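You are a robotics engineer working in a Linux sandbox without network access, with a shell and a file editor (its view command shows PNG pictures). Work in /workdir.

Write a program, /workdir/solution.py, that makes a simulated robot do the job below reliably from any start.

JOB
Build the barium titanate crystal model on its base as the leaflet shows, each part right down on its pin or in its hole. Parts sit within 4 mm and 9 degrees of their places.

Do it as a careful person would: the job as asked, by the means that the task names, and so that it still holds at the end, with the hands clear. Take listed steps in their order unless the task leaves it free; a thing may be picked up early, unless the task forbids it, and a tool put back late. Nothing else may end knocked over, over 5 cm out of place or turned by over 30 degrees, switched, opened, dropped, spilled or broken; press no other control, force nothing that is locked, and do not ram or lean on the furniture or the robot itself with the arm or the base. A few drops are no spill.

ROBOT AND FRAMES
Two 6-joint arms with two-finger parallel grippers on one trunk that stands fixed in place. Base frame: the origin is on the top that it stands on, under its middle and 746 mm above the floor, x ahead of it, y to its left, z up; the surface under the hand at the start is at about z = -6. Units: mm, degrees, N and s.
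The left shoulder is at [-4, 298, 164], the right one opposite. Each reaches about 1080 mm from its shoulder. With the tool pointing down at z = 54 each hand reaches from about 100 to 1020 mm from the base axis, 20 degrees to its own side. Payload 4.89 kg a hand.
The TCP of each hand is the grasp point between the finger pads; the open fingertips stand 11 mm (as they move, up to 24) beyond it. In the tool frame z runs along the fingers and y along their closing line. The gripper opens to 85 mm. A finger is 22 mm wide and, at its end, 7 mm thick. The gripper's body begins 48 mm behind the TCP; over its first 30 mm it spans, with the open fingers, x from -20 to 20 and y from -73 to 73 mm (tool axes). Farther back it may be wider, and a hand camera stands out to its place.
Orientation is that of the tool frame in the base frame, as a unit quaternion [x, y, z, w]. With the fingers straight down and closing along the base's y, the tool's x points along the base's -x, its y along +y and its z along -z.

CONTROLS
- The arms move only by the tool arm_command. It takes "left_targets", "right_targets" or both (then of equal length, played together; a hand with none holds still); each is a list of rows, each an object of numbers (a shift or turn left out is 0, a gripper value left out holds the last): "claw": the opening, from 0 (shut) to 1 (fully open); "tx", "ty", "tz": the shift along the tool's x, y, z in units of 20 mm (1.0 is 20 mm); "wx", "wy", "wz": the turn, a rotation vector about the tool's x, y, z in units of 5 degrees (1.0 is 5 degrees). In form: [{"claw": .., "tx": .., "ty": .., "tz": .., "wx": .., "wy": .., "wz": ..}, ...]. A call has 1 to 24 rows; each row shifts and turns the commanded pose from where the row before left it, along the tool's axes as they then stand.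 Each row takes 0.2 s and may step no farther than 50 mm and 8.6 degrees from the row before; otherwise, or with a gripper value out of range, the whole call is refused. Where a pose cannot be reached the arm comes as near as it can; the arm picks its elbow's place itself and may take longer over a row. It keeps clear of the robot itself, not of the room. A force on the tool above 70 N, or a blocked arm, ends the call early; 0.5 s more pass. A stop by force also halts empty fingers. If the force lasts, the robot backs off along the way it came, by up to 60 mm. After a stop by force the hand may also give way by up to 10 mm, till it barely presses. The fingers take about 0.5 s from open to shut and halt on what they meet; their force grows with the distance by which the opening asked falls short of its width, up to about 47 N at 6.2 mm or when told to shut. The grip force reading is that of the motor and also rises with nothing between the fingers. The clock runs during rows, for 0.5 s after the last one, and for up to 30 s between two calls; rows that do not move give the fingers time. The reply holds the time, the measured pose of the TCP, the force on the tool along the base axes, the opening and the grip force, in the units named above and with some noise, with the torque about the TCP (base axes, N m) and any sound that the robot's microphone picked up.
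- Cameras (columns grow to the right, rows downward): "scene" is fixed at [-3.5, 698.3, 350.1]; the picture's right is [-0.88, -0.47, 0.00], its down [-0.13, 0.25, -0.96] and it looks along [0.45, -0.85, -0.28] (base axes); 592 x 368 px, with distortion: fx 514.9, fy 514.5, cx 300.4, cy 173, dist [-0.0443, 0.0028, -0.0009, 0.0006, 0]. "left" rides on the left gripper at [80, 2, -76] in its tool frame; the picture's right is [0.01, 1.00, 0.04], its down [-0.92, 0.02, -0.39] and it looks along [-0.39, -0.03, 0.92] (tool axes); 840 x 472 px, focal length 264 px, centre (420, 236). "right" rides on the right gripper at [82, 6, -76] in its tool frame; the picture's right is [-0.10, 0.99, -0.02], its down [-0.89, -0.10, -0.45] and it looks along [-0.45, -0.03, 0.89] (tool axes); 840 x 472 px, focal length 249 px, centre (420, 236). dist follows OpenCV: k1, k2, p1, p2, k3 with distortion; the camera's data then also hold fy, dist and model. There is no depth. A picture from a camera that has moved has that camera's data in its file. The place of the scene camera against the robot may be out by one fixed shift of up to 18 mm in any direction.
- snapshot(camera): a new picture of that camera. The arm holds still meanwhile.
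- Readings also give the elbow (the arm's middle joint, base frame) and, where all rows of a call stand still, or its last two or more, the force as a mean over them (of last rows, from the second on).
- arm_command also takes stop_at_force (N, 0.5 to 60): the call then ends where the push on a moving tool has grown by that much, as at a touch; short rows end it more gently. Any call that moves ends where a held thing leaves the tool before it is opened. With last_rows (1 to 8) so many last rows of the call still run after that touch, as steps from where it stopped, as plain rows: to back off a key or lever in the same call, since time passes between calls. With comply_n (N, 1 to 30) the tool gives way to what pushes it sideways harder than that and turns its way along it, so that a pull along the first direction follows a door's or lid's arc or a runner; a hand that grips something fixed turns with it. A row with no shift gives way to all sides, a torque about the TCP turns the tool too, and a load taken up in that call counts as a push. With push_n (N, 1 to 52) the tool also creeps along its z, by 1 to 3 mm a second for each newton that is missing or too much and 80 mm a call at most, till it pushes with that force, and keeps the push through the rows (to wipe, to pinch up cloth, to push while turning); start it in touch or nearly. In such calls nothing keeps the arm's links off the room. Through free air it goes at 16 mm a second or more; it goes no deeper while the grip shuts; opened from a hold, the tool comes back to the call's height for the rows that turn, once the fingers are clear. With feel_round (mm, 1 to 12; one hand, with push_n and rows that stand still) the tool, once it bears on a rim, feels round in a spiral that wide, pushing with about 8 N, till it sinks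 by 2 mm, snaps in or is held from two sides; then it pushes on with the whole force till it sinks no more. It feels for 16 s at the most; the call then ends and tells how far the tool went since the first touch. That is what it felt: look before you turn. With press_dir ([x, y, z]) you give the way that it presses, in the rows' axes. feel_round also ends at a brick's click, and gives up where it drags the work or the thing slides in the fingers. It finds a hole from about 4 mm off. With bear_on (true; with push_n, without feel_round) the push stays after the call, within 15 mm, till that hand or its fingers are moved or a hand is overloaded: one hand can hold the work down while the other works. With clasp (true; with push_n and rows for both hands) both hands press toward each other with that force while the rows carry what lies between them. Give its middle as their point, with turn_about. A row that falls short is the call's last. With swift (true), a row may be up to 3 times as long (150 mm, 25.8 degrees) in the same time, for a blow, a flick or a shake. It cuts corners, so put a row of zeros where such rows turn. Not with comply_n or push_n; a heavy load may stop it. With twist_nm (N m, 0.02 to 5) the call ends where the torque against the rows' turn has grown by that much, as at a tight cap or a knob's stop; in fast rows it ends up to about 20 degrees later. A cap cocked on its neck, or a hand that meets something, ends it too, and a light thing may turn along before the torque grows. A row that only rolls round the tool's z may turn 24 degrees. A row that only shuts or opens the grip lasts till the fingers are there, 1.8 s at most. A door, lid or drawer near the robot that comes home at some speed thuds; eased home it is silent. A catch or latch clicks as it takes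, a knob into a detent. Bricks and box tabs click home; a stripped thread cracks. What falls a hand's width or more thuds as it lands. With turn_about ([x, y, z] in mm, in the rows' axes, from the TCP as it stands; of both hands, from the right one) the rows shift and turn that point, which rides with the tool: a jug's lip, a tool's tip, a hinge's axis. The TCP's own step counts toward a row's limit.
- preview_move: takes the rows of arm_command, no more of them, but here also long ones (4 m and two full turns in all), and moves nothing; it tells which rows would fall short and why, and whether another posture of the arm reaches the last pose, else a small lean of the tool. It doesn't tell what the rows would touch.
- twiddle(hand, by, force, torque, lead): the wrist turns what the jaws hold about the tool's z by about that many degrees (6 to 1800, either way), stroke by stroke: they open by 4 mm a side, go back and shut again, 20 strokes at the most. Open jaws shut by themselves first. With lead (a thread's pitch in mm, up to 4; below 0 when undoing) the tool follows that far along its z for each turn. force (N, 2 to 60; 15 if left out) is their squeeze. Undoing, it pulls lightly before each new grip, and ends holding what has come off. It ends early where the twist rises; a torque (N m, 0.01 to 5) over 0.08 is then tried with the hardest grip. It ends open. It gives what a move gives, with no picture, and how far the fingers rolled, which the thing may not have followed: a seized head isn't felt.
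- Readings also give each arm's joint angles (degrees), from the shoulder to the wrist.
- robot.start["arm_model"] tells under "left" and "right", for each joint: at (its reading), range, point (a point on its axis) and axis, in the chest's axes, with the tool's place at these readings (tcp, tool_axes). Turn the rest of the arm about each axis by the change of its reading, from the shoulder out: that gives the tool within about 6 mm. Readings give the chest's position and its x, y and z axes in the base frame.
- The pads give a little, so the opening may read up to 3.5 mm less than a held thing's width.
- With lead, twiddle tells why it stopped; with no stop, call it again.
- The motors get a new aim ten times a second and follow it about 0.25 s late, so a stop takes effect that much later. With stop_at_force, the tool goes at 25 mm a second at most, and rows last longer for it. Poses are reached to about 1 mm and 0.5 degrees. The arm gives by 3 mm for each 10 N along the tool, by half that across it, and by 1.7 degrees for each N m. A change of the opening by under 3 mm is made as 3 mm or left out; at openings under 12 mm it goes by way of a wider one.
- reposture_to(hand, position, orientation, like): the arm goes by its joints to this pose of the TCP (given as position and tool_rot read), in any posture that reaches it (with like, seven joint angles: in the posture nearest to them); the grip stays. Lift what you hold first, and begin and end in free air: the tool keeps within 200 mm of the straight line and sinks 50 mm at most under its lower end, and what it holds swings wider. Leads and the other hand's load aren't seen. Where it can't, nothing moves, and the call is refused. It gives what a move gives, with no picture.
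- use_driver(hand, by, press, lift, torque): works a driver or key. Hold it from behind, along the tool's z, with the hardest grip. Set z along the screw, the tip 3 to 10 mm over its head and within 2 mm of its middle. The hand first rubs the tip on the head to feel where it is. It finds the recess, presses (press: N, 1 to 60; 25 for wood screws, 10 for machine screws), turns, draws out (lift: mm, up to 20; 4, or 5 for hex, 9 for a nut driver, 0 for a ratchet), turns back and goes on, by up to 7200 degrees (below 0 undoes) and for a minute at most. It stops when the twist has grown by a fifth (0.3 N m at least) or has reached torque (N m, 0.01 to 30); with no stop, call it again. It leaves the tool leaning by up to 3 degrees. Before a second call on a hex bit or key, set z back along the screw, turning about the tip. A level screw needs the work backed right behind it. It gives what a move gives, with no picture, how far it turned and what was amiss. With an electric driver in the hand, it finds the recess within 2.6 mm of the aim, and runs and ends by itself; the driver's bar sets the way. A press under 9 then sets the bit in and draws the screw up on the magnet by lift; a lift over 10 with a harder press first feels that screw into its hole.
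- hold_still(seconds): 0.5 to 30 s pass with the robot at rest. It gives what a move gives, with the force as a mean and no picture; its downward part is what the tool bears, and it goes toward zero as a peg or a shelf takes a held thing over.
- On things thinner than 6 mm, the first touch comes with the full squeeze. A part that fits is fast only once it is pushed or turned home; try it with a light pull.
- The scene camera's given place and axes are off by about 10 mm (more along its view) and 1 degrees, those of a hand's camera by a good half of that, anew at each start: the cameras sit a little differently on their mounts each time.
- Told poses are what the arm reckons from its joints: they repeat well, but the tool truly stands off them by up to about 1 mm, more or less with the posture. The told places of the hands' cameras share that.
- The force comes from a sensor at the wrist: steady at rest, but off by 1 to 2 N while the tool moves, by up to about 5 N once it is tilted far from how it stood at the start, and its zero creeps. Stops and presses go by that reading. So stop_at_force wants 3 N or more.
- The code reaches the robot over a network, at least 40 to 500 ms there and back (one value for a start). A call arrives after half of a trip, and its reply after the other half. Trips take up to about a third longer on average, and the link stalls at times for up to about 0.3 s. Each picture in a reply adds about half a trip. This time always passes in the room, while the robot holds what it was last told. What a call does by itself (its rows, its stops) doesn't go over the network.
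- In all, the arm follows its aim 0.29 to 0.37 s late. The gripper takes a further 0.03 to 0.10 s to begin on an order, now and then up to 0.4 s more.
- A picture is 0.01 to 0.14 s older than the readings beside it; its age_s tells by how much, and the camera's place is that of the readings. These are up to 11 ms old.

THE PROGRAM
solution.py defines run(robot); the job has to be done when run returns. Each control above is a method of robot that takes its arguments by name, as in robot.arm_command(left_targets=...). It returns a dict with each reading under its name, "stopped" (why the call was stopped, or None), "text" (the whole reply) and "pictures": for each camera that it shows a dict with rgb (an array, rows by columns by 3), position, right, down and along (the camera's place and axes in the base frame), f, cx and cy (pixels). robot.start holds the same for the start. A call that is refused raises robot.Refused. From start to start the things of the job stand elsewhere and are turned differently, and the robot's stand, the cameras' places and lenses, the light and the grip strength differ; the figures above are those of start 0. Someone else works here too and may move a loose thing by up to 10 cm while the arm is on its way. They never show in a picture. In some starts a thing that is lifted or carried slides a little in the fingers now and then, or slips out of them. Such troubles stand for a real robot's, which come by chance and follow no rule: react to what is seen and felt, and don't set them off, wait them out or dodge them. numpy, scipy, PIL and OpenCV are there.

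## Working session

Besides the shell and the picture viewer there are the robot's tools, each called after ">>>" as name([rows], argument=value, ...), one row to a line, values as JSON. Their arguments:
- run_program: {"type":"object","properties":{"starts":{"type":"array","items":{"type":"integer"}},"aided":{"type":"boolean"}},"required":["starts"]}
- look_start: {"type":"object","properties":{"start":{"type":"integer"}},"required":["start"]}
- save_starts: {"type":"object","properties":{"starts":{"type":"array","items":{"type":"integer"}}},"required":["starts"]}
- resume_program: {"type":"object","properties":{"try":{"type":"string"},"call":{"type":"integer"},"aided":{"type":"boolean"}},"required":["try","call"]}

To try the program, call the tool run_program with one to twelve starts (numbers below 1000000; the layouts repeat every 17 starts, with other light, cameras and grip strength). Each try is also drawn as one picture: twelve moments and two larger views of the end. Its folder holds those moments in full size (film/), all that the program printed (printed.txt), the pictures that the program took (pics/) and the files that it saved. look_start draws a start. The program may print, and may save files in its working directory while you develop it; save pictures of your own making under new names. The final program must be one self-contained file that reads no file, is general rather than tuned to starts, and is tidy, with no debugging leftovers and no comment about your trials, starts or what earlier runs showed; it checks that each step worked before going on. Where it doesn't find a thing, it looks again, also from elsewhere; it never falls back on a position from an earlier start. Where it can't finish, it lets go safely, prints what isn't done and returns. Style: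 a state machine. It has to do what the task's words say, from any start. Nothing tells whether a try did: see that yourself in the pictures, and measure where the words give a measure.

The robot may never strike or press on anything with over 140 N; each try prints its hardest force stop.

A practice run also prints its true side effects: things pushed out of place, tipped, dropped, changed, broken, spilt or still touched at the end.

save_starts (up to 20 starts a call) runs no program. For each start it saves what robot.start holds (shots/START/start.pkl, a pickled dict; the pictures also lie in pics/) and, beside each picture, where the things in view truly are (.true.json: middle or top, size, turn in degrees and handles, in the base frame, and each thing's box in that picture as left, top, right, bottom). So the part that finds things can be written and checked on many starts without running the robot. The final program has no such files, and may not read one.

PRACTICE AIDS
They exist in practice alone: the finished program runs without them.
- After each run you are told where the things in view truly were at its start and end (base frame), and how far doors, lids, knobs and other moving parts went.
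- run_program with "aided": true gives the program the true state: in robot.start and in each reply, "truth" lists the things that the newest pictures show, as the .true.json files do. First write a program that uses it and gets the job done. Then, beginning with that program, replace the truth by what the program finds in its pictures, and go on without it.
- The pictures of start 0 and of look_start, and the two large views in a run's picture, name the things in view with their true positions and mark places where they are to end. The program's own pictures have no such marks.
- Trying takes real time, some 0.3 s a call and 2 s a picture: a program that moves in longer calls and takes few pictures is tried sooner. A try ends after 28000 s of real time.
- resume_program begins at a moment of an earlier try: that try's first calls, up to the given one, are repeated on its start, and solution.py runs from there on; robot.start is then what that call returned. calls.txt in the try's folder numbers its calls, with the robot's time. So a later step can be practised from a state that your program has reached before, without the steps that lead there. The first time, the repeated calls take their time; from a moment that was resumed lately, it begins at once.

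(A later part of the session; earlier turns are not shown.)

```bash
cd /workdir && ls && ls tries 2>/dev/null | tail -20; wc -l dev/src/*; cat dev/lg.sh
```

```text
dev
pics
runs
shots
solution.py
start0
tmp
   100 dev/src/10_geom.py
   142 dev/src/20_view.py
   317 dev/src/30_solids.py
   101 dev/src/35_gripper.py
   158 dev/src/40_fit.py
   328 dev/src/50_find.py
   166 dev/src/60_arm.py
   323 dev/src/70_rig.py
   177 dev/src/80_grasp.py
   398 dev/src/90_job.py
  2210 total
#!/bin/bash
# lg.sh run from to [pattern]
awk -v a=$2 -v b=$3 '{n=substr($1,2)+0; if(n>=a&&n<=b)print}' runs/$1/out.txt | grep -E "${4:-.}" | sed -E 's/err \[[^]]*\] \[[^]]*\] //; s/\[\(.(Rod|Ball)Tray[^]]*\] //; s/; the commanded.*//; s/ +/ /g' | cut -c1-${5:-170}
```

```bash
cd /workdir && cat dev/src/90_job.py
```

```text
# ---------------------------------------------------------------- the job

class State(Enum):
    PREPARE = auto()
    SURVEY = auto()
    APPROACH = auto()
    GRASP = auto()
    CARRY = auto()
    ALIGN = auto()
    INSERT = auto()
    RELEASE = auto()
    LAY_DOWN = auto()
    SHOVE = auto()
    UNDO = auto()
    RECOVER = auto()
    INSPECT = auto()
    FINISH = auto()
    DONE = auto()


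class Builder:
    """The state machine. Each state is a method that does its step, checks it and names the next state."""
    PATIENCE, ATTEMPTS = 14, 4
    TOUCH, PUSH, STANDOFF = 5.0, 9.0, 20.0

    def __init__(self, robot):
        self.robot, self.scene = robot, Scene()
        self.rig = Rig(robot, self.scene)
        self.prepared, self.to_survey, self.to_search, self.early_views = False, [], [], []
        self.setbacks = self.attempts = self.inspections = 0
        self.seat = self.hand = self.plan = self.target = None

    def run(self):
        state = State.PREPARE
        while state is not State.DONE:
            note("==", state.name, len(self.scene.placed), checkpoint(self, state))
            try:
                state = getattr(self, state.name.lower())()
            except (Setback, self.robot.Refused, ValueError) as trouble:
                note("!!", trouble, traceback.format_exc() if isinstance(trouble, ValueError) else "")
                print(f"{state.name.lower()}: {trouble}")
                self.setbacks += 1
                state = State.DONE if state is State.FINISH else State.RECOVER
            self.rig.variety = 15.0 * np.clip(self.setbacks - 1, 0, 4)
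            if self.setbacks > self.PATIENCE and state is not State.DONE:
                state = State.FINISH

    def prepare(self):
        """Find the base, the trays and the surroundings, and calibrate both cameras on the base."""
        rig, scene = self.rig, self.scene
        for hand in rig.hands:
            rig.drive(hand, hand.leg(hand.aim, hand.aim.moved((350 - hand.aim.origin[2]) * UP).opened(MAX_WIDTH)))
        ahead, aside = ((340, -40), (420, -20), (340, 60))[self.setbacks % 3]
        for hand in rig.hands:
            post = Gripper([ahead, aside + 240 * hand.sign, 345], tool_axes(0, 8), MAX_WIDTH)
            rig.drive(hand, hand.leg(hand.aim, post))
        overviews = [rig.picture(hand) for hand in rig.hands]
        base, score = find_base(overviews, np.array([ahead, aside, 15.0]), 330, np.arange(0.9, 1.07, 0.04))
        if score < 0.6:
            raise Setback("the base is not to be seen")
        for overview in overviews:
            overview.mount.gains = plate_gains(base, [overview])
            overview.balance()
        for hand, overview in zip(rig.hands, overviews):
            self.lay_out(base, overviews)
            base = self.calibrate(hand, base, overview)
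        self.lay_out(base, overviews)
        self.prepared, self.setbacks = True, 0
        self.search()
        return State.SURVEY

    def lay_out(self, base, overviews):
        scene = self.scene
        scene.base, scene.room = base, find_room(overviews, base)
        beside = base.at(UP * (TRAY_HEIGHT - BASE_HEIGHT))
        scene.trays = [find_tray([view], beside + 290 * heading(side), 310, base.scale, [base])[0]
                       for side, view in zip((90, -90), overviews)]
        note("layout", base.origin, base.scale, [tray.origin for tray in scene.trays])

    def calibrate(self, hand, base, overview):
        views = [overview]
        for yaw, pitch, out in ((-70, -15, 30), (-25, 25, 40), (20, -25, 10), (70, 10, 50),
                                (40, 20, 20), (0, -20, -20), (-45, 0, 0), (0, 10, -10)):
            place = base.origin + out * heading(hand.sign * yaw) + 150 * UP
            pose = Gripper(place, tool_axes(hand.sign * yaw, pitch), MAX_WIDTH)
            if self.rig.roomy(hand, pose) and self.rig.try_move(hand, pose):
                views.append(self.rig.picture(hand))
            if len(views) > 4:
                found = calibrate(calibrate(base, views).thing, views)
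                note("calibrated", found.support, found.count, found.thing.origin, found.thing.scale, hand.mount.error)
                if found.support > 0.85 and found.count > 4:
                    hand.mount.gains = plate_gains(found.thing, views)
                    overview.balance()
                    return found.thing
        raise Setback(f"the {hand.side} camera can't be calibrated")

    def search(self, *places):
        """Plan to survey some places, and then the trays, the base and the mat for as long as a part is missing."""
        base, trays = self.scene.base.origin, [tray.origin for tray in self.scene.trays]
        mat = [base + [ahead, side * aside, 0] for ahead, aside in ((-200, 130), (190, 320), (0, 480)) for side in (1, -1)]
        self.to_survey += places
        self.to_search = [*trays, base, *mat]

    def survey(self):
        """Look at the next planned place from all sides, and note the tray and the loose parts there."""
        scene = self.scene
        if not scene.lacking():
            self.to_search, scene.first_views = [], self.early_views
        if not self.to_survey + self.to_search:
            return State.APPROACH
        centre = scene.ground((self.to_survey + self.to_search)[0])
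        self.to_survey, self.to_search = ([place for place in places if norm((place - centre)[:2]) > 40]
                                          for places in (self.to_survey, self.to_search))
        views = self.rig.look_around(centre, 30.0 * (self.setbacks % 3))
        if len(views) > 1:
            scene.review(views, centre)
        if self.hand is None:
            self.early_views += views
        note(centre, len(views), [(type(t).__name__, round(bearing(t.axes[:, 0]))) for t in scene.trays], "lacking", [k.name for k in scene.lacking()], "tilted", *(f"{p.kind.name} {p.origin} {p.tilt:.1f};" for p in scene.loose if p.tilt > 4))
        return State.SURVEY

    def can_seat(self, hand, part, pose):
        """Whether a part so gripped can go straight to the next seat. A ball that has rolled is first set upright."""
        return (part.kind is self.seat.kind and (part.stands or not part.kind.drilled) and not self.scene.strays(part)
                and any(seatings(self.rig, hand, part, pose, self.scene.seated(self.seat))))

    def approach(self):
        """Choose a stray part or one for the next seat, go over it and make sure that all is still as it was."""
        rig, scene = self.rig, self.scene
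        self.seat = scene.next_seat()
        if self.seat is None:
            return State.INSPECT
        for plan in islice(grasps(rig, scene.wanted(), self.can_seat), 60):
            hand, part, pose = plan[:3]
            high = max(HOVER, scene.base.table + 175 - pose.origin[2])
            if rig.try_move(hand, pose, above=high):
                break
        else:
            return State.UNDO if self.setbacks > 3 and self.boxed_in() else State.SHOVE
        self.hand = hand
        for height in [high, HOVER] if high > HOVER + 30 else [high]:
            if height != high:
                rig.drive(hand, hand.leg(hand.aim, pose.moved(height * UP)))
            view = rig.picture(hand)
            lean = 1.5 if part.stands and part.kind.shafts else 0.3
            found = seek(part, [view], scene.things(part), [2, 2, 0.3, lean, lean, 1], part.centre)
            note("sighted", part.kind.name, found.thing.centre - part.centre, found.support, found.count, tool_yaw(pose.axes), pose.axis, pose.width)
            gone = [part] if found.support < 0.33 else scene.gone(view) if self.setbacks < 2 else []
            if gone:
                if gone[0] is part and self.setbacks:
                    scene.loose.remove(part)
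                self.search(gone[0].centre)
                raise Setback(f"a {gone[0].kind.name} is no longer where it was")
            pose = pose.carried(part, found.thing)
            scene.loose[scene.loose.index(part)] = part = found.thing
        self.plan = plan._replace(part=part, pose=pose)
        return State.GRASP

    def reach_down(self, hand, part, pose, shallow):
        """Lower the fingers beside a part. For a shallow pose they feel for the ground and stay just above it."""
        over, near, low = (pose.moved(height * UP) for height in (hand.aim.origin[2] - pose.origin[2] - 3, 12, -6))
        last = hand.leg(near, low, 1.3) if shallow else hand.leg(near, pose, 4)
        touched = not hand.follow([off_columns(over), *hand.leg(over, near, 20), *last], stop_at_force=self.TOUCH)
        if touched and hand.gripper.origin[2] > pose.origin[2] + 1.5:
            hand.rise(HOVER)
            self.search(part.centre)
            raise Setback(f"the fingers met something beside the {part.kind.name}")
        if touched:
            hand.rise(1.5 + max(hand.force[2], 0) * GIVE)

    def shove(self):
        """Push a lying part, round which the fingers find no room, gently to where they do."""
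        scene, parts = self.scene, self.scene.wanted()
        for hand, part, pose, shift in islice(shoves(self.rig, parts), 30):
            if self.rig.try_move(hand, pose, above=HOVER):
                note("shove", part.kind.name, part.centre, shift)
                self.reach_down(hand, part, pose, shallow=True)
                scene.loose.remove(part)
                self.search(part.centre + shift)
                hand.go(hand.aim.moved(shift), 5, stop_at_force=self.TOUCH)
                hand.go(hand.aim.moved(-4 * unit(shift)), 2)
                hand.rise(HOVER)
                self.setbacks += 1
                return State.SURVEY
        if self.boxed_in():
            return State.UNDO
        scene.loose = [part for part in scene.loose if part not in parts or part.stands]
        self.search(*(part.centre for part in parts))
        raise Setback(f"no {(parts or [self.seat])[0].kind.name} is within reach")

    def boxed_in(self):
        """Whether it is the model that keeps the hands from a stray part, and no step is being undone yet."""
        scene, bare = self.scene, copy(self.rig)
        bare.scene = copy(scene)
        bare.scene.placed = {}
        return (bool(scene.placed) and not any(scene.sits(part, self.seat) for part in scene.loose)
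                and (any(grasps(bare, scene.strays(), lambda *grip: True)) or any(shoves(bare, scene.strays()))))

    def undo(self):
        """Give up the last step, so that its part is taken off the model again."""
        self.scene.unseat(max(self.scene.placed, key=SEATS.index))
        return State.APPROACH

    def grasp(self):
        """Come down round the part, shut the fingers and draw it straight up."""
        hand, part, pose, _, shallow = self.plan
        self.reach_down(hand, part, pose, shallow)
        hand.open_to(0)
        hand.take(head_up(part, hand.gripper))
        self.scene.loose.remove(part)
        self.attempts = 0 if self.can_seat(hand, hand.load(), hand.gripper) else self.ATTEMPTS
        self.check_hold()
        hand.go(hand.aim.moved(28 * (part.axis if part.stands and part.kind.shafts else UP)), 12)
        self.check_hold()
        return State.LAY_DOWN if self.attempts else State.CARRY

    def holding(self):
        hand = self.hand
        return bool(hand and hand.hold) and hand.gripper.width > 1.5

    def check_hold(self):
        if not self.holding():
            raise Setback(f"the {self.plan.part.kind.name} is not in the fingers")

    def carry(self):
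        """Bring the part over its seat."""
        hand = self.hand
        for pose in seatings(self.rig, hand, hand.load(), hand.gripper, self.scene.seated(self.seat)):
            if self.rig.try_move(hand, pose, above=self.seat.entry + self.STANDOFF):
                self.check_hold()
                return State.ALIGN
        return State.LAY_DOWN

    def stereo(self, part, elsewhere=False):
        """Views of a part near the model from both hands, made to agree on where the base is."""
        scene = self.scene
        views = [self.rig.watch(self.hand, part, elsewhere), self.rig.picture(self.hand)]
        theirs, own = (fit_base(scene.base, view, [*scene.things(scene.base), part]) for view in views)
        note("base", own.thing.origin - scene.base.origin, own.support, own.count, theirs.thing.origin - scene.base.origin, theirs.support, theirs.count)
        if min(own.support, theirs.support) < 0.55:
            raise Setback("the base can't be made out")
        views[0].offset = own.thing.origin - theirs.thing.origin
        scene.move_base(own.thing)
        return views

    def see_load(self, *guesses):
        """Measure how the part sits in the fingers, in which it may have slid. Gives the views."""
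        hand, part, solids = self.hand, self.hand.load(), self.scene.things()
        views, axes, pads = self.stereo(part), hand.gripper.axes, hand.gripper.at(10 * UP)

        def merit(found):
            return found.support * found.count / (found.count + 20)

        def best_of(starts, doubt):
            return max((seek(start, views, solids, doubt, pads, axes) for start in starts), key=merit)

        if part.kind.drilled:
            guesses += (fit(part, views, solids, [5, 0.5, 5, 0, 0, 0], pads, axes, (14, 7, 3)).thing,)
        found = best_of([part, *guesses], [1.5, 0.5, 1.5, 1, 2, 1])
        if found.support < 0.58 or self.attempts:
            note("poor", found.support)
            views = views[:1] + self.stereo(part, elsewhere=True)
            slid = [part.moved(axes @ [aside, 0, along], turn(angle * axes[:, 1]), pads)
                    for along in range(-42, 19, 12) for aside in (-5, 5)
                    for angle in ((0,) if part.kind.drilled else (0, -15, 15, -32, 32))]
            found = best_of([part, *guesses], [1.5, 0.5, 1.5, 1, 2, 1])
            other = best_of([best_of(slid, [3, 0.7, 5, 2, 7, 2]).thing], [1, 0.5, 1, 1, 1.5, 1])
            found = other if merit(other) > merit(found) + 0.05 else found
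        note("load", (found.thing.origin - part.origin) @ hand.gripper.axes, rotvec_of(swing(part.axis, found.thing.axis)) @ hand.gripper.axes, found.support, found.count)
        if found.support < SURE:
            raise Setback(f"the {part.kind.name} can't be made out in the fingers")
        hand.take(found.thing)
        return views

    def true_seat(self, views):
        """The part as it is to enter its seat, by where the holes or tips that take it really are."""
        scene, goal = self.scene, self.scene.seated(self.seat)
        mouths = goal.feet() + self.seat.entry * goal.scale * UP
        shifts = np.zeros_like(mouths)
        for (index, mouth), bearer in product(enumerate(mouths), scene.placed.values()):
            if norm(bearer.level(bearer.kind.length) - mouth) < 6:
                found = seek(bearer, views, [*scene.things(bearer), self.hand.load()], [0.5, 0.5, 0.5, 1, 1, 0])
                note("bearer", found.thing.level(bearer.kind.length) - mouth, found.thing.tilt, found.support, found.count)
                if found.support > SURE:
                    top = found.thing.centre if bearer.kind.drilled else found.thing.level(bearer.kind.length)
                    shifts[index, :2] = (top - mouth)[:2]
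        arms = goal.feet() - goal.origin
        spin = np.degrees(np.cross(arms, shifts).sum(0) / max((arms ** 2).sum(), 1))
        return goal.moved(shifts.mean(0), turn(spin))

    def align(self):
        """Measure part and seat, and work out the pose in which the one sits in the other."""
        hand = self.hand
        goal = self.true_seat(self.see_load())
        self.target = seating_pose(hand.load(), hand.gripper, goal)
        over = self.target.moved((self.seat.entry + self.STANDOFF) * UP)
        if norm(over.origin - hand.aim.origin) > 8 or hand.load().tilt > 6:
            raise Setback(f"the {goal.kind.name} is not over its seat")
        return State.INSERT

    def lower(self, target, entry):
        """Lower the held part gently until it bears. If it bears too high, feel round for the hole."""
        hand = self.hand
        over, near, under = (target.moved(height * UP) for height in (entry + 12, entry + 3, -3))
        hand.follow([*hand.leg(hand.aim, over, 10), near, *hand.leg(near, under, 2.2)], stop_at_force=self.PUSH)
        note("depth0", hand.gripper.origin - target.origin)
        if entry and 2.5 < hand.gripper.origin[2] - target.origin[2] < entry + 4 and self.holding():
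            hand.follow([hand.aim] * 2, push_n=self.PUSH * (1 + self.attempts), feel_round=3,
                        press_dir=(-UP @ hand.aim.axes).tolist())
            hand.track(1.0)
            note("depth", hand.gripper.origin - target.origin)
        self.check_hold()

    def insert(self):
        """Put the part into its seat, and see that it is right down."""
        self.lower(self.target, self.seat.entry)
        self.see_load(self.scene.seated(self.seat))
        if not self.scene.sits(self.hand.load(), self.seat):
            raise Setback(f"the {self.seat.kind.name} did not go right down")
        return State.RELEASE

    def let_go(self):
        hand = self.hand
        width, hand.hold = max(hand.gripper.width, self.plan.width), None
        hand.open_to(width + LET_GO)
        hand.rise(HOVER, 20)

    def release(self):
        """Let go, draw the hand up and see that the part has stayed."""
        scene, seat = self.scene, self.seat
        scene.placed[seat] = scene.seated(seat)
        self.let_go()
        if not scene.shows(seat, self.stereo(scene.placed[seat])):
            scene.unseat(seat)
            self.search(scene.base.origin)
            raise Setback(f"the {seat.kind.name} is not seen in its seat")
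        self.setbacks = 0
        return State.APPROACH

    def lay_down(self):
        """Leave the held part on a tray, upright if that can be done, or else on whatever is under it."""
        hand = self.hand
        for pose, entry in chain(restings(self.rig, hand, hand.load(), hand.gripper), layings(self.rig, hand)):
            if self.rig.try_move(hand, pose, above=entry + self.STANDOFF):
                self.lower(pose, entry)
                break
        else:
            hand.go(hand.aim.moved((self.scene.base.table - hand.aim.origin[2]) * UP), 3, stop_at_force=self.TOUCH)
            self.setbacks += 1
        self.setbacks += not self.scene.strays()
        self.scene.loose.append(hand.load())
        self.search(hand.load().centre)
        self.let_go()
        return State.SURVEY

    def recover(self):
        """Get clear after a setback, and pick the job up again."""
        hand = self.hand
        self.rig.pause()
        if not self.prepared:
            return State.PREPARE
        while self.rig.halts:
            self.search(self.rig.halts.pop())
        if self.holding():
            hand.rise(25)
            self.attempts += 1
            return State.LAY_DOWN if self.to_survey or self.attempts >= self.ATTEMPTS else State.CARRY
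        if hand and hand.hold:
            self.search(hand.load().centre)
            hand.hold = None
            hand.rise(HOVER)
        return State.SURVEY

    def inspect(self):
        """Look the finished model over, and go back to any part that is not in its seat."""
        scene = self.scene
        views = self.rig.look_around(scene.base.at(40 * UP))
        scene.follow_base(views)
        amiss = [seat for seat in SEATS if not scene.shows(seat, views)]
        for seat in amiss:
            scene.unseat(seat)
        self.inspections += 1
        self.search(scene.base.origin)
        return State.SURVEY if amiss and self.inspections < 3 else State.FINISH

    def finish(self):
        """Report, put down what is still held, and draw both hands clear."""
        missing = [seat.kind.name for seat in SEATS if seat not in self.scene.placed]
        print("Not fitted: " + ", ".join(missing) if missing else "The model is built.")
        if self.holding():
            self.lay_down()
        for hand in self.rig.hands:
            self.rig.withdraw(hand)
        return State.DONE


def run(robot):
    Builder(robot).run()
```

```bash
cd /workdir && for s in 1 2 16; do echo "--- $s"; grep -nE '!!|HARNESS|harness|drop' runs/022_start$s/out.txt | cut -c1-170 | head -20; done
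```

```text
--- 1
254:[197] !! DROP 6
255:[197] !! slip 
300:[237] !! the stalked red ball is not seen in its seat 
391:[331] !! the stalked red ball is not seen in its seat 
437:[377] !! the fingers met something beside the stalked red ball 
458:[403] !! the fingers met something beside the stalked red ball 
477:[425] !! the fingers met something beside the stalked red ball 
497:[449] !! the fingers met something beside the stalked red ball 
--- 2
175:[134] !! DROP 3
176:[134] !! slip 
342:[276] !! DROP 7
343:[276] !! slip 
384:[311] !! the stalked red ball is not seen in its seat 
428:[352] !! no stalked red ball is within reach 
489:[449] !! no stalked red ball is within reach 
555:[549] !! no stalked red ball is within reach 
627:[668] !! no stalked red ball is within reach 
685:[758] !! no stalked red ball is within reach 
696:[768] !! no stalked red ball is within reach 
769:[889] !! no stalked red ball is within reach 
826:[978] !! no stalked red ball is within reach 
902:[1100] !! no stalked red ball is within reach 
--- 16
289:[220] !! DROP 7
290:[220] !! slip 
334:[258] !! the stalked red ball is not seen in its seat 
378:[298] !! no stalked red ball is within reach 
658:[680] !! no stalked red ball is within reach 
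777:[808] !! the stalked red ball is not seen in its seat 
```

```bash
cd /workdir && cat dev/src/80_grasp.py
```

```text
# ---------------------------------------------------------------- planning grasps

Grasp = namedtuple("Grasp", "hand part pose width shallow")
Shove = namedtuple("Shove", "hand part pose shift")
HOVER, LET_GO, LEAST_GAP, GOOD_GAP = 55.0, 16.0, 2.0, 8.0


def crowding(gap):
    """The cost of a narrow gap, in rows of travel."""
    return 1.5 * max(GOOD_GAP - gap, 0) ** 2


def head_up(part, pose):
    """The part, with that end counted as its top which points toward a gripper, if both ends are alike."""
    return part.reversed() if part.kind.reversible and part.axis @ pose.axes @ [-0.1, 0, 1] > 0 else part


def holds(part):
    """Where a part can be gripped: the point, the tool's yaw, the width there and the bite."""
    kind, scale = part.kind, part.scale
    if kind is FRAME:
        return [(part.centre + HALF_CELL * scale * out + shift * along, bearing(out) + side,
                 kind.grip_width * scale, kind.bite)
                for (out, along), side, shift in product(part.sides(), (90, -90), (0, 11, -11, 22, -22))]
    if part.stands:
        return [(part.level(kind.grip_height), yaw, kind.grip_width * scale, kind.bite) for yaw in range(0, 360, 15)]
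    by_shaft = [(part.level(height), bearing(part.axis) + yaw, width * scale, 11.0)
                for height, width in kind.bare_spots for yaw in (0, 180)]
    by_ball = [(part.level(kind.ball[0]), bearing(part.axis) + yaw, 2 * kind.ball[1] * scale, min(kind.bite, 14.0))
               for yaw in range(0, 360, 15) if kind.ball]
    return by_shaft + by_ball


def grasp_options(rig, part):
    """Ways to put open fingers round a part, each with a cost: its awkwardness, and that fallen parts go first."""
    pitches = (0, 15, -15, 30, -30, 45) if part.stands else (0, 15, -15, 30, -30, 45, -40, 55, 63)
    lean = swing(UP, part.axis if part.kind is FRAME or (part.stands and not part.kind.round_headed) else UP)
    can_wait = 0 if rig.scene.fallen(part) else 200
    for (point, yaw, width, bite), pitch in product(holds(part), pitches):
        axes, headroom = lean @ tool_axes(yaw, pitch), (point - rig.scene.ground(point))[2] - LEAST_GAP - 0.2
        full = bite * -axes[2, 2] + 11 * abs(axes[2, 0])
        shares = (1, 0.7, 0.4) if part.kind.drilled or not part.stands else (1,)
        for gap, depth in product((8.0, 4.5), {min(share * full, headroom) for share in shares}):
            pose = Gripper(point - (fingertip(width) - bite) * axes[:, 2] + (full - depth) * UP, axes, width + 2 * gap)
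            if norm(off_columns(pose).origin - pose.origin) > 3:
                continue
            slant = angle_between(head_up(part, pose).axis, -pose.axis) + 30 * abs(part.axis @ axes[:, 1])
            cost = abs(pitch) / 3 + slant * 2 / 3 + abs(wrap(yaw)) / 12 + 4 * (8 - gap) + 3 * (full - depth)
            cost += 3 * (norm(point - part.centre) - HALF_CELL * part.scale) if part.kind is FRAME else 30 * (width < 7)
            for hand in rig.hands:
                far = 0 if hand is rig.nearest(point) else 45
                yield cost + far + can_wait, Grasp(hand, part, pose, width, headroom < 7)


def stroke_cost(hand, pose, shut_width, obstacles):
    """The cost of crowding where fingers come down, shut or open, and go up again; None if they would touch."""
    poses = [pose, pose.opened(shut_width)]
    least = LEAST_GAP / 3 if hand.hold else LEAST_GAP  # a grasp never comes out quite as planned
    if hand.links(pose) is None or not clear(poses, obstacles, least):
        return None
    ends = [pose.moved(share * max(150 - pose.origin[2] / 3, HOVER) * UP) for share in (0, 0.5, 1)]
    if not all(hand.fits(end, [], 0, Rig.SPARE) for end in ends):
        return None
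    links = clearance([link for end in ends for link in hand.links(end)], obstacles, GOOD_GAP)
    raised = [each.moved(height * UP) for each in poses for height in (6, 30)]
    gap = clearance(raised, obstacles, GOOD_GAP)
    return crowding(gap) + crowding(links) if links > Rig.SPARE and gap > least else None


def grasps(rig, parts, can_seat):
    """Ways to take one of some parts, the best first."""
    def tightness(grasp):
        hand, part, pose, width, _ = grasp
        if hand.links(pose) is None or not clear(hand.bodies(pose), [part], LEAST_GAP):
            return None
        return stroke_cost(hand, pose, width, rig.scene.obstacles(part))

    def detour(grasp):
        return 0 if can_seat(grasp.hand, grasp.part, grasp.pose.opened(grasp.width)) else 60

    def second_detour(grasp):
        upright = restings(rig, grasp.hand, grasp.part, grasp.pose.opened(grasp.width))
        return 110 if detour(grasp) and not any(upright) else 0

    def uncovered(part):
        return clear([part.moved(height * UP) for height in range(20, 150, 5)], rig.scene.things(part), -4)

    options = [option for part in filter(uncovered, parts) for option in grasp_options(rig, part)]
    return rig.cheapest(options, tightness, detour, second_detour)


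def shoves(rig, parts):
    """Strokes of shut fingers against the end of a lying shaft that take it to more room, the best first."""
    def tightness(shove):
        hand, part, pose, shift = shove
        obstacles = rig.scene.obstacles(part)
        if not clear([pose.moved(share * shift) for share in np.linspace(0, 1, 9)], obstacles, LEAST_GAP):
            return None
        costs = [stroke_cost(hand, end, 0, obstacles) for end in (pose, pose.moved(shift))]
        return None if None in costs else max(costs)

    options = []
    for part, slant, length in product(parts, (0, 20, -20, 40, -40), (25, 45, 80)):
        obstacles = rig.scene.obstacles(part)
        for end in (part, part.reversed()) if part.kind.shafts and part.tilt > 60 else ():
            along, shift = bearing(end.axis), length * heading(bearing(end.axis) + slant)
            if all(clear([part.moved(share * shift)], obstacles, clearance([part], obstacles) - 1) for share in (0.4, 1)):
                room = max(clearance([Gripper(point + 26 * UP, tool_axes(yaw), width + 16)], obstacles, GOOD_GAP)
                           for point, yaw, width, _ in holds(part.moved(shift)))
                for hand, side, pitch, aside in product(rig.hands, (90, -90), (0, 7, -7), (0, 8, -8)):
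                    tips = end.origin - 17 * heading(along) + aside * heading(along + 90)
                    tips[2] = rig.scene.ground(end.level(20))[2] + LEAST_GAP + 0.2 + abs(pitch) / 5
                    axes = tool_axes(along + side, pitch)
                    cost = abs(length - 45) / 10 - abs(slant) / 5 - 10 * room + abs(aside) + 45 * (hand is not rig.nearest(tips))
                    options.append((cost, Shove(hand, part, Gripper(tips - fingertip(0) * axes[:, 2], axes, 0), shift)))
    return rig.cheapest(options, tightness)


def seating_pose(part, pose, goal, spin=0.0):
    """Where a gripper that holds a part has to be to have it upright at a goal, turned about the vertical by spin."""
    part = head_up(part, pose)
    rotation = turn(spin * UP) @ swing(part.axis, UP)
    if part.kind is FRAME:
        rotation = turn(wrap(bearing(goal.axes[:, 0]) - bearing(rotation @ part.axes[:, 0]), 90) * UP) @ rotation
    return pose.moved(goal.origin - part.origin, rotation, part.origin).opened(0)


def seatings(rig, hand, part, pose, goal):
    """The poses in which a gripper can leave a part upright at a goal, the best first."""
    ends = [seating_pose(part, pose, goal, spin) for spin in range(0, 360, 90 if goal.kind is FRAME else 15)]
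    options = [(abs(hand.twist(end) - hand.twist(pose)) / 30 + abs(tool_yaw(end.axes)) / 10
                + 25 * max(hand.sign * end.axis[1], 0), end) for end in ends]
    obstacles = rig.scene.obstacles(part)
    return rig.cheapest(options, lambda end: stroke_cost(hand, end.opened(pose.width + LET_GO), pose.width, obstacles))


def free_spots(scene, part):
    """Places on the trays for a part, the roomiest and nearest first."""
    spots, rooms = [], []
    for tray in scene.trays:
        local = np.array(list(product(range(-84, 85, 14), range(-105, 106, 14), [0])))
        fittings = ([norm(local - [x, y, 0]) - radius for x, y, radius, _ in tray.posts]
                    + [abs(local[:, 1] - y) for y in tray.battens] + [np.full(len(local), 40)])
        around = np.min([thing.distance(tray.at(local + 15 * UP)) for thing in scene.things(tray, part)], 0)
        spots += list(tray.at(local))
        rooms += list(around.clip(0, 90) + 2 * np.min(fittings, 0) - norm(tray.at(local) - part.centre) / 10)
    return [spots[index] for index in np.argsort(rooms)[:-60:-4]]


def restings(rig, hand, part, pose):
    """The poses in which a gripper can leave a part upright on a tray, with how far it slides into a holder there."""
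    scene, slanted = rig.scene, head_up(part, pose)
    if part.kind.shafts:
        entry = part.kind.shafts[0][1]
        places = [tray.at([x, y, max(height - entry, 0)]) for tray in scene.trays
                  for x, y, radius, height in tray.posts if radius > 5]
        places.sort(key=lambda place: norm(place - part.centre) / 10 - min(clearance_of(place, scene.loose), 90))
    else:
        entry, places = 0.0, free_spots(scene, part)
    for left_over, place in product((0, 15) if part.kind.drilled else (0,), places):  # a ball rocks the last degrees
        held = slanted.moved(0, turn(left_over * unit(np.cross(pose.axis, slanted.axis))), part.centre)
        goal = held.moved(place - held.origin, swing(held.axis, UP))
        if (lowest_point([seating_pose(held, pose, goal).opened(pose.width + LET_GO)]) > place[2]
                and clear([goal], [other for other in scene.loose if other is not part], 10)
                and clear([goal.moved(20 * UP)], scene.things(part), 1)):
            yield from ((end, entry) for end in islice(seatings(rig, hand, held, pose, goal), 3))


def layings(rig, hand):
    """Poses in which the held part can be left on a tray at its present slant, turned by chance for a new grasp."""
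    centre, lowest = hand.load().centre, lowest_point(hand.tool(hand.aim))
    for spot, lift, spin in product(free_spots(rig.scene, hand.load()), (1, 16), (rig.random.uniform(-70, 70), 0)):
        pose = hand.aim.moved(spot - np.r_[centre[:2], lowest - lift], turn(spin * UP), centre)
        if clear(hand.tool(pose), rig.scene.things(), 0):
            yield pose, 0.0
```

```bash
cd /workdir && dev/lg.sh 022_start1 197 240 . 210; echo; dev/lg.sh 022_start16 240 260 . 210
```

```text
[197] left 2 t 294.20 [332.77 -28.6 131.85] F [0.6 0.1 0.4] w 0.00 None 
[197] !! DROP 6
[197] !! slip 
[197] == RECOVER 6 #43 cpu 52
[199] left 7 t 298.60 [332.75 -28.54 186.72] F [-0.2 0.3 -0.1] w 0.00 None 
[199] == SURVEY 6 #44 cpu 52
[201] right 14 t 302.40 [ 350. -364.48 300. ] F [ 0.9 -0.4 -1.3] w 20.00 None 
[203] left 7 t 304.80 [509.76 -58.25 235.95] F [-1.2 0.1 0.7] w 85.00 None 
[206] right 6 t 307.40 [ 488.36 -457.48 330. ] F [ 0.2 -0.3 -0.8] w 20.00 None 
[208] left 18 t 311.90 [ 306.51 -188.9 168.5 ] F [-0.1 0.5 0.1] w 85.00 None 
[211] left 13 t 315.70 [224.48 -7.59 238.64] F [-0.2 -0.1 0. ] w 85.00 None 
[214] left 19 t 320.90 [358.61 133.14 168.5 ] F [-1.2 0.2 0.8] w 85.00 None 
[215] follow base [ 0.07 0.14 -0.27] 0.93 659
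[215] refind stalked red ball [-0.59 0.55 0.26] 0.54 304
[215] landed [-0.07 -0.11 -1.02] 5.55 0.25 343
[215] evidence stalked red ball [306.22 -20.42 30.73] 0.63
[215] [332.56 -27.88 18.04] 4 lacking [] tilted stalked red ball [324.95 45.14 12.58] 75.3;
[215] == SURVEY 6 #45 cpu 55
[215] == APPROACH 6 #46 cpu 55
[217] left 10 t 328.10 [311.97 -1.05 173.06] F [0.1 0.3 0. ] w 25.90 None 
[218] sighted stalked red ball [ 0.46 -0.19 -0.01] 0.85 105 74.30 [ 0.07 0.25 -0.97] 25.39
[218] neighbours st0.67 st0.75
[219] left 4 t 330.00 [312.45 -1.22 101.48] F [0.1 0.9 0.7] w 25.90 None 
[220] sighted stalked red ball [-0.37 0.41 -0. ] 0.74 93 74.44 [ 0.07 0.25 -0.97] 25.39
[220] neighbours st0.41 st0.71
[220] == GRASP 6 #47 cpu 57
[221] left 22 t 336.30 [312.13 -0.81 40.48] F [0.1 0.6 1.3] w 25.90 stopped in row 22 (left hand): the force on the tool changed by as much as was asked
[222] left 1 t 337.30 [312.2 -1.2 44.89] F [ 0.1 -0.2 -0.3] w 25.90 None 
[223] left 2 t 338.60 [312.2 -1.14 44.89] F [0. 0.3 0.9] w 9.20 None 
[224] left 5 t 340.50 [312.2 -1.13 73.02] F [-0.2 0. -0.3] w 9.20 None 
[224] == CARRY 6 #48 cpu 57
[226] left 17 t 345.00 [346.44 -14.47 106.61] F [-1.8 0.9 -0.1] w 9.20 None 
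[226] == ALIGN 6 #49 cpu 57
[228] right 11 t 349.40 [ 319.56 -161.32 117.49] F [ 0.9 -0.6 0.3] w 20.00 None 
[230] base [ 0.23 0.53 -0.31] 0.94 103 [-0.43 0.85 -0.89] 0.97 158
[230] load [ 1.49 0.44 -2.04] [0. 0.65 0.01] 0.73 151
[230] == INSERT 6 #50 cpu 59
[231] left 15 t 354.10 [345.87 -15.45 69.2 ] F [-2.3 0.4 1.4] w 9.20 stopped in row 15 (left hand): the force on the tool changed by as much as was asked
[231] depth0 [ 0.63 0.25 -0.3 ]
[233] base [-0.08 -0.21 0.04] 0.96 119 [-0.66 0.28 -0.59] 0.97 155
[233] load [-0.15 0.2 -0.6 ] [-0.13 -1.34 -0.22] 0.66 148
[233] offset [ 0.35 0.18 -0.08] 1.11
[233] == RELEASE 6 #51 cpu 60
[234] left 2 t 357.20 [346.5 -15.2 71.9] F [-2. 0.1 0.8] w 25.50 None 
[235] left 5 t 358.90 [346.5 -15.23 126.9 ] F [-1.7 0.3 0.3] w 25.50 None 
[237] base [-0.07 0.12 0.01] 0.92 110 [-0.57 0.49 -0.63] 0.98 155
[237] shown stalked red ball 0.22 155
[237] !! the stalked red ball is not seen in its seat 
[237] == RECOVER 6 #52 cpu 62
[238] == SURVEY 6 #53 cpu 62
[240] right 9 t 365.50 [ 350. -363.9 300. ] F [-0.1 -0.4 -1.1] w 20.00 None 

[240] right 4 t 478.60 [ 327.6 -255.37 93.64] F [ 0. -2.6 -0.3] w 26.00 None 
[241] sighted stalked red ball [ 0.33 1.7 -0.03] 0.54 98 82.75 [ 0.06 0.5 -0.87] 26.24
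[241] neighbours sq0.63 st0.57
[241] == GRASP 7 #53 cpu 79
[242] right 11 t 483.50 [ 327.93 -253.68 38.62] F [-0.8 -2.3 -0.5] w 26.00 None 
[243] right 2 t 485.10 [ 327.98 -253.75 38.73] F [-0.9 -2.2 -0.5] w 10.00 None 
[244] right 5 t 487.30 [ 327.98 -253.79 66.81] F [ 0.4 -1.1 -1.6] w 10.00 None 
[244] == CARRY 7 #54 cpu 79
[246] right 21 t 493.40 [ 323.9 -200.66 90.2 ] F [-2.6 0.5 -0.7] w 10.00 None 
[246] == ALIGN 7 #55 cpu 80
[248] left 10 t 498.00 [353.79 -84.66 136.61] F [-0.5 1. -0.8] w 20.40 None 
[250] base [-0.18 0.34 -0.09] 0.92 106 [0.49 0.47 0.16] 0.94 125
[250] load [ 0.86 -1.38 -0.04] [0.39 0.98 0.72] 0.71 137
[250] == INSERT 7 #56 cpu 81
[251] right 15 t 502.70 [ 324.14 -199.59 54.56] F [-2.1 -1.9 -0.8] w 10.00 stopped in row 10 (right hand): the force on the tool changed by as much as was asked
[251] depth0 [ 0.16 -0.91 10.34]
[252] right 2 t 506.50 [ 324.3 -200.5 67.9] F [-2.1 0.2 -0.9] w 10.00 stopped in row 2 (right hand): it sank and bears again, or is held from two sides
[252] depth [ 0.96 -2.21 -0.86]
[254] base [0.24 0.17 0.16] 0.93 123 [0.64 0.05 0.19] 0.95 120
[254] load [ 0.3 0.03 -0.28] [ 0.01 -0.14 0.01] 0.71 128
[254] offset [ 0.78 -2.51 -0.34] 1.25
[254] == RELEASE 7 #57 cpu 83
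[255] right 2 t 510.90 [ 325.1 -201.8 56.7] F [-2.5 0.1 -1.4] w 26.80 None 
[256] right 5 t 512.90 [ 325.07 -201.77 111.67] F [-2.8 0.5 -1.6] w 26.80 None 
[258] base [-0.32 0.04 -0.47] 0.93 120 [ 0.43 -0.1 0.04] 0.94 122
[258] shown stalked red ball 0.32 113
[258] !! the stalked red ball is not seen in its seat 
[258] == RECOVER 7 #58 cpu 84
[259] == SURVEY 7 #59 cpu 84
```

```bash
cd /workdir; dev/lg.sh 022_start1 360 404 'sighted|GRASP|stopped|!!|tilted st|evidence' 200; echo; dev/lg.sh 022_start2 296 311 'RELEASE|left|right|shown|!!' 150 | tail -6
```

```text
[370] [386.67 112.2 6.27] 4 lacking [] tilted stalked red ball [451.93 -36.33 2.22] 83.2;
[373] sighted stalked red ball [-1.22 -0.23 -0.06] 0.73 101 -42.48 [ 0.19 -0.17 -0.97] 37.16
[375] sighted stalked red ball [-0.13 0.21 -0.09] 0.74 111 -42.16 [ 0.19 -0.17 -0.97] 37.16
[375] == GRASP 5 #81 cpu 149
[376] right 12 t 653.90 [ 452.04 -104.52 29.71] F [-0.6 0.4 -0.8] w 37.70 stopped in row 12 (right hand): the force on the tool changed by as much as was asked
[377] !! the fingers met something beside the stalked red ball 
[394] [452.42 -78.26 -2.06] 4 lacking [] tilted stalked red ball [451.39 -35.9 1.74] 82.5;
[399] sighted stalked red ball [-0.76 -0.53 -0.06] 0.76 100 -42.41 [ 0.19 -0.17 -0.97] 37.16
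[401] sighted stalked red ball [-0.19 0.1 -0.1 ] 0.72 107 -42.21 [ 0.19 -0.17 -0.97] 37.16
[401] == GRASP 5 #86 cpu 160
[402] right 12 t 700.90 [ 451.88 -104.37 30.15] F [-0.5 0.1 -0.6] w 37.70 stopped in row 12 (right hand): the force on the tool changed by as much as was asked
[403] !! the fingers met something beside the stalked red ball 

[305] right 15 t 534.60 [345.33 -79.87 60.84] F [-0.7 0.4 0.1] w 9.20 stopped in row 15 (right hand): the force on the tool changed by as much as was 
[307] == RELEASE 7 #68 cpu 115
[308] right 2 t 538.00 [345.3 -79.9 64.1] F [-1.2 0.1 -0.8] w 25.20 None 
[309] right 5 t 539.90 [345.3 -79.9 119.13] F [-1. 0.4 -1.6] w 25.20 None 
[311] shown stalked red ball 0.20 168
[311] !! the stalked red ball is not seen in its seat 
```

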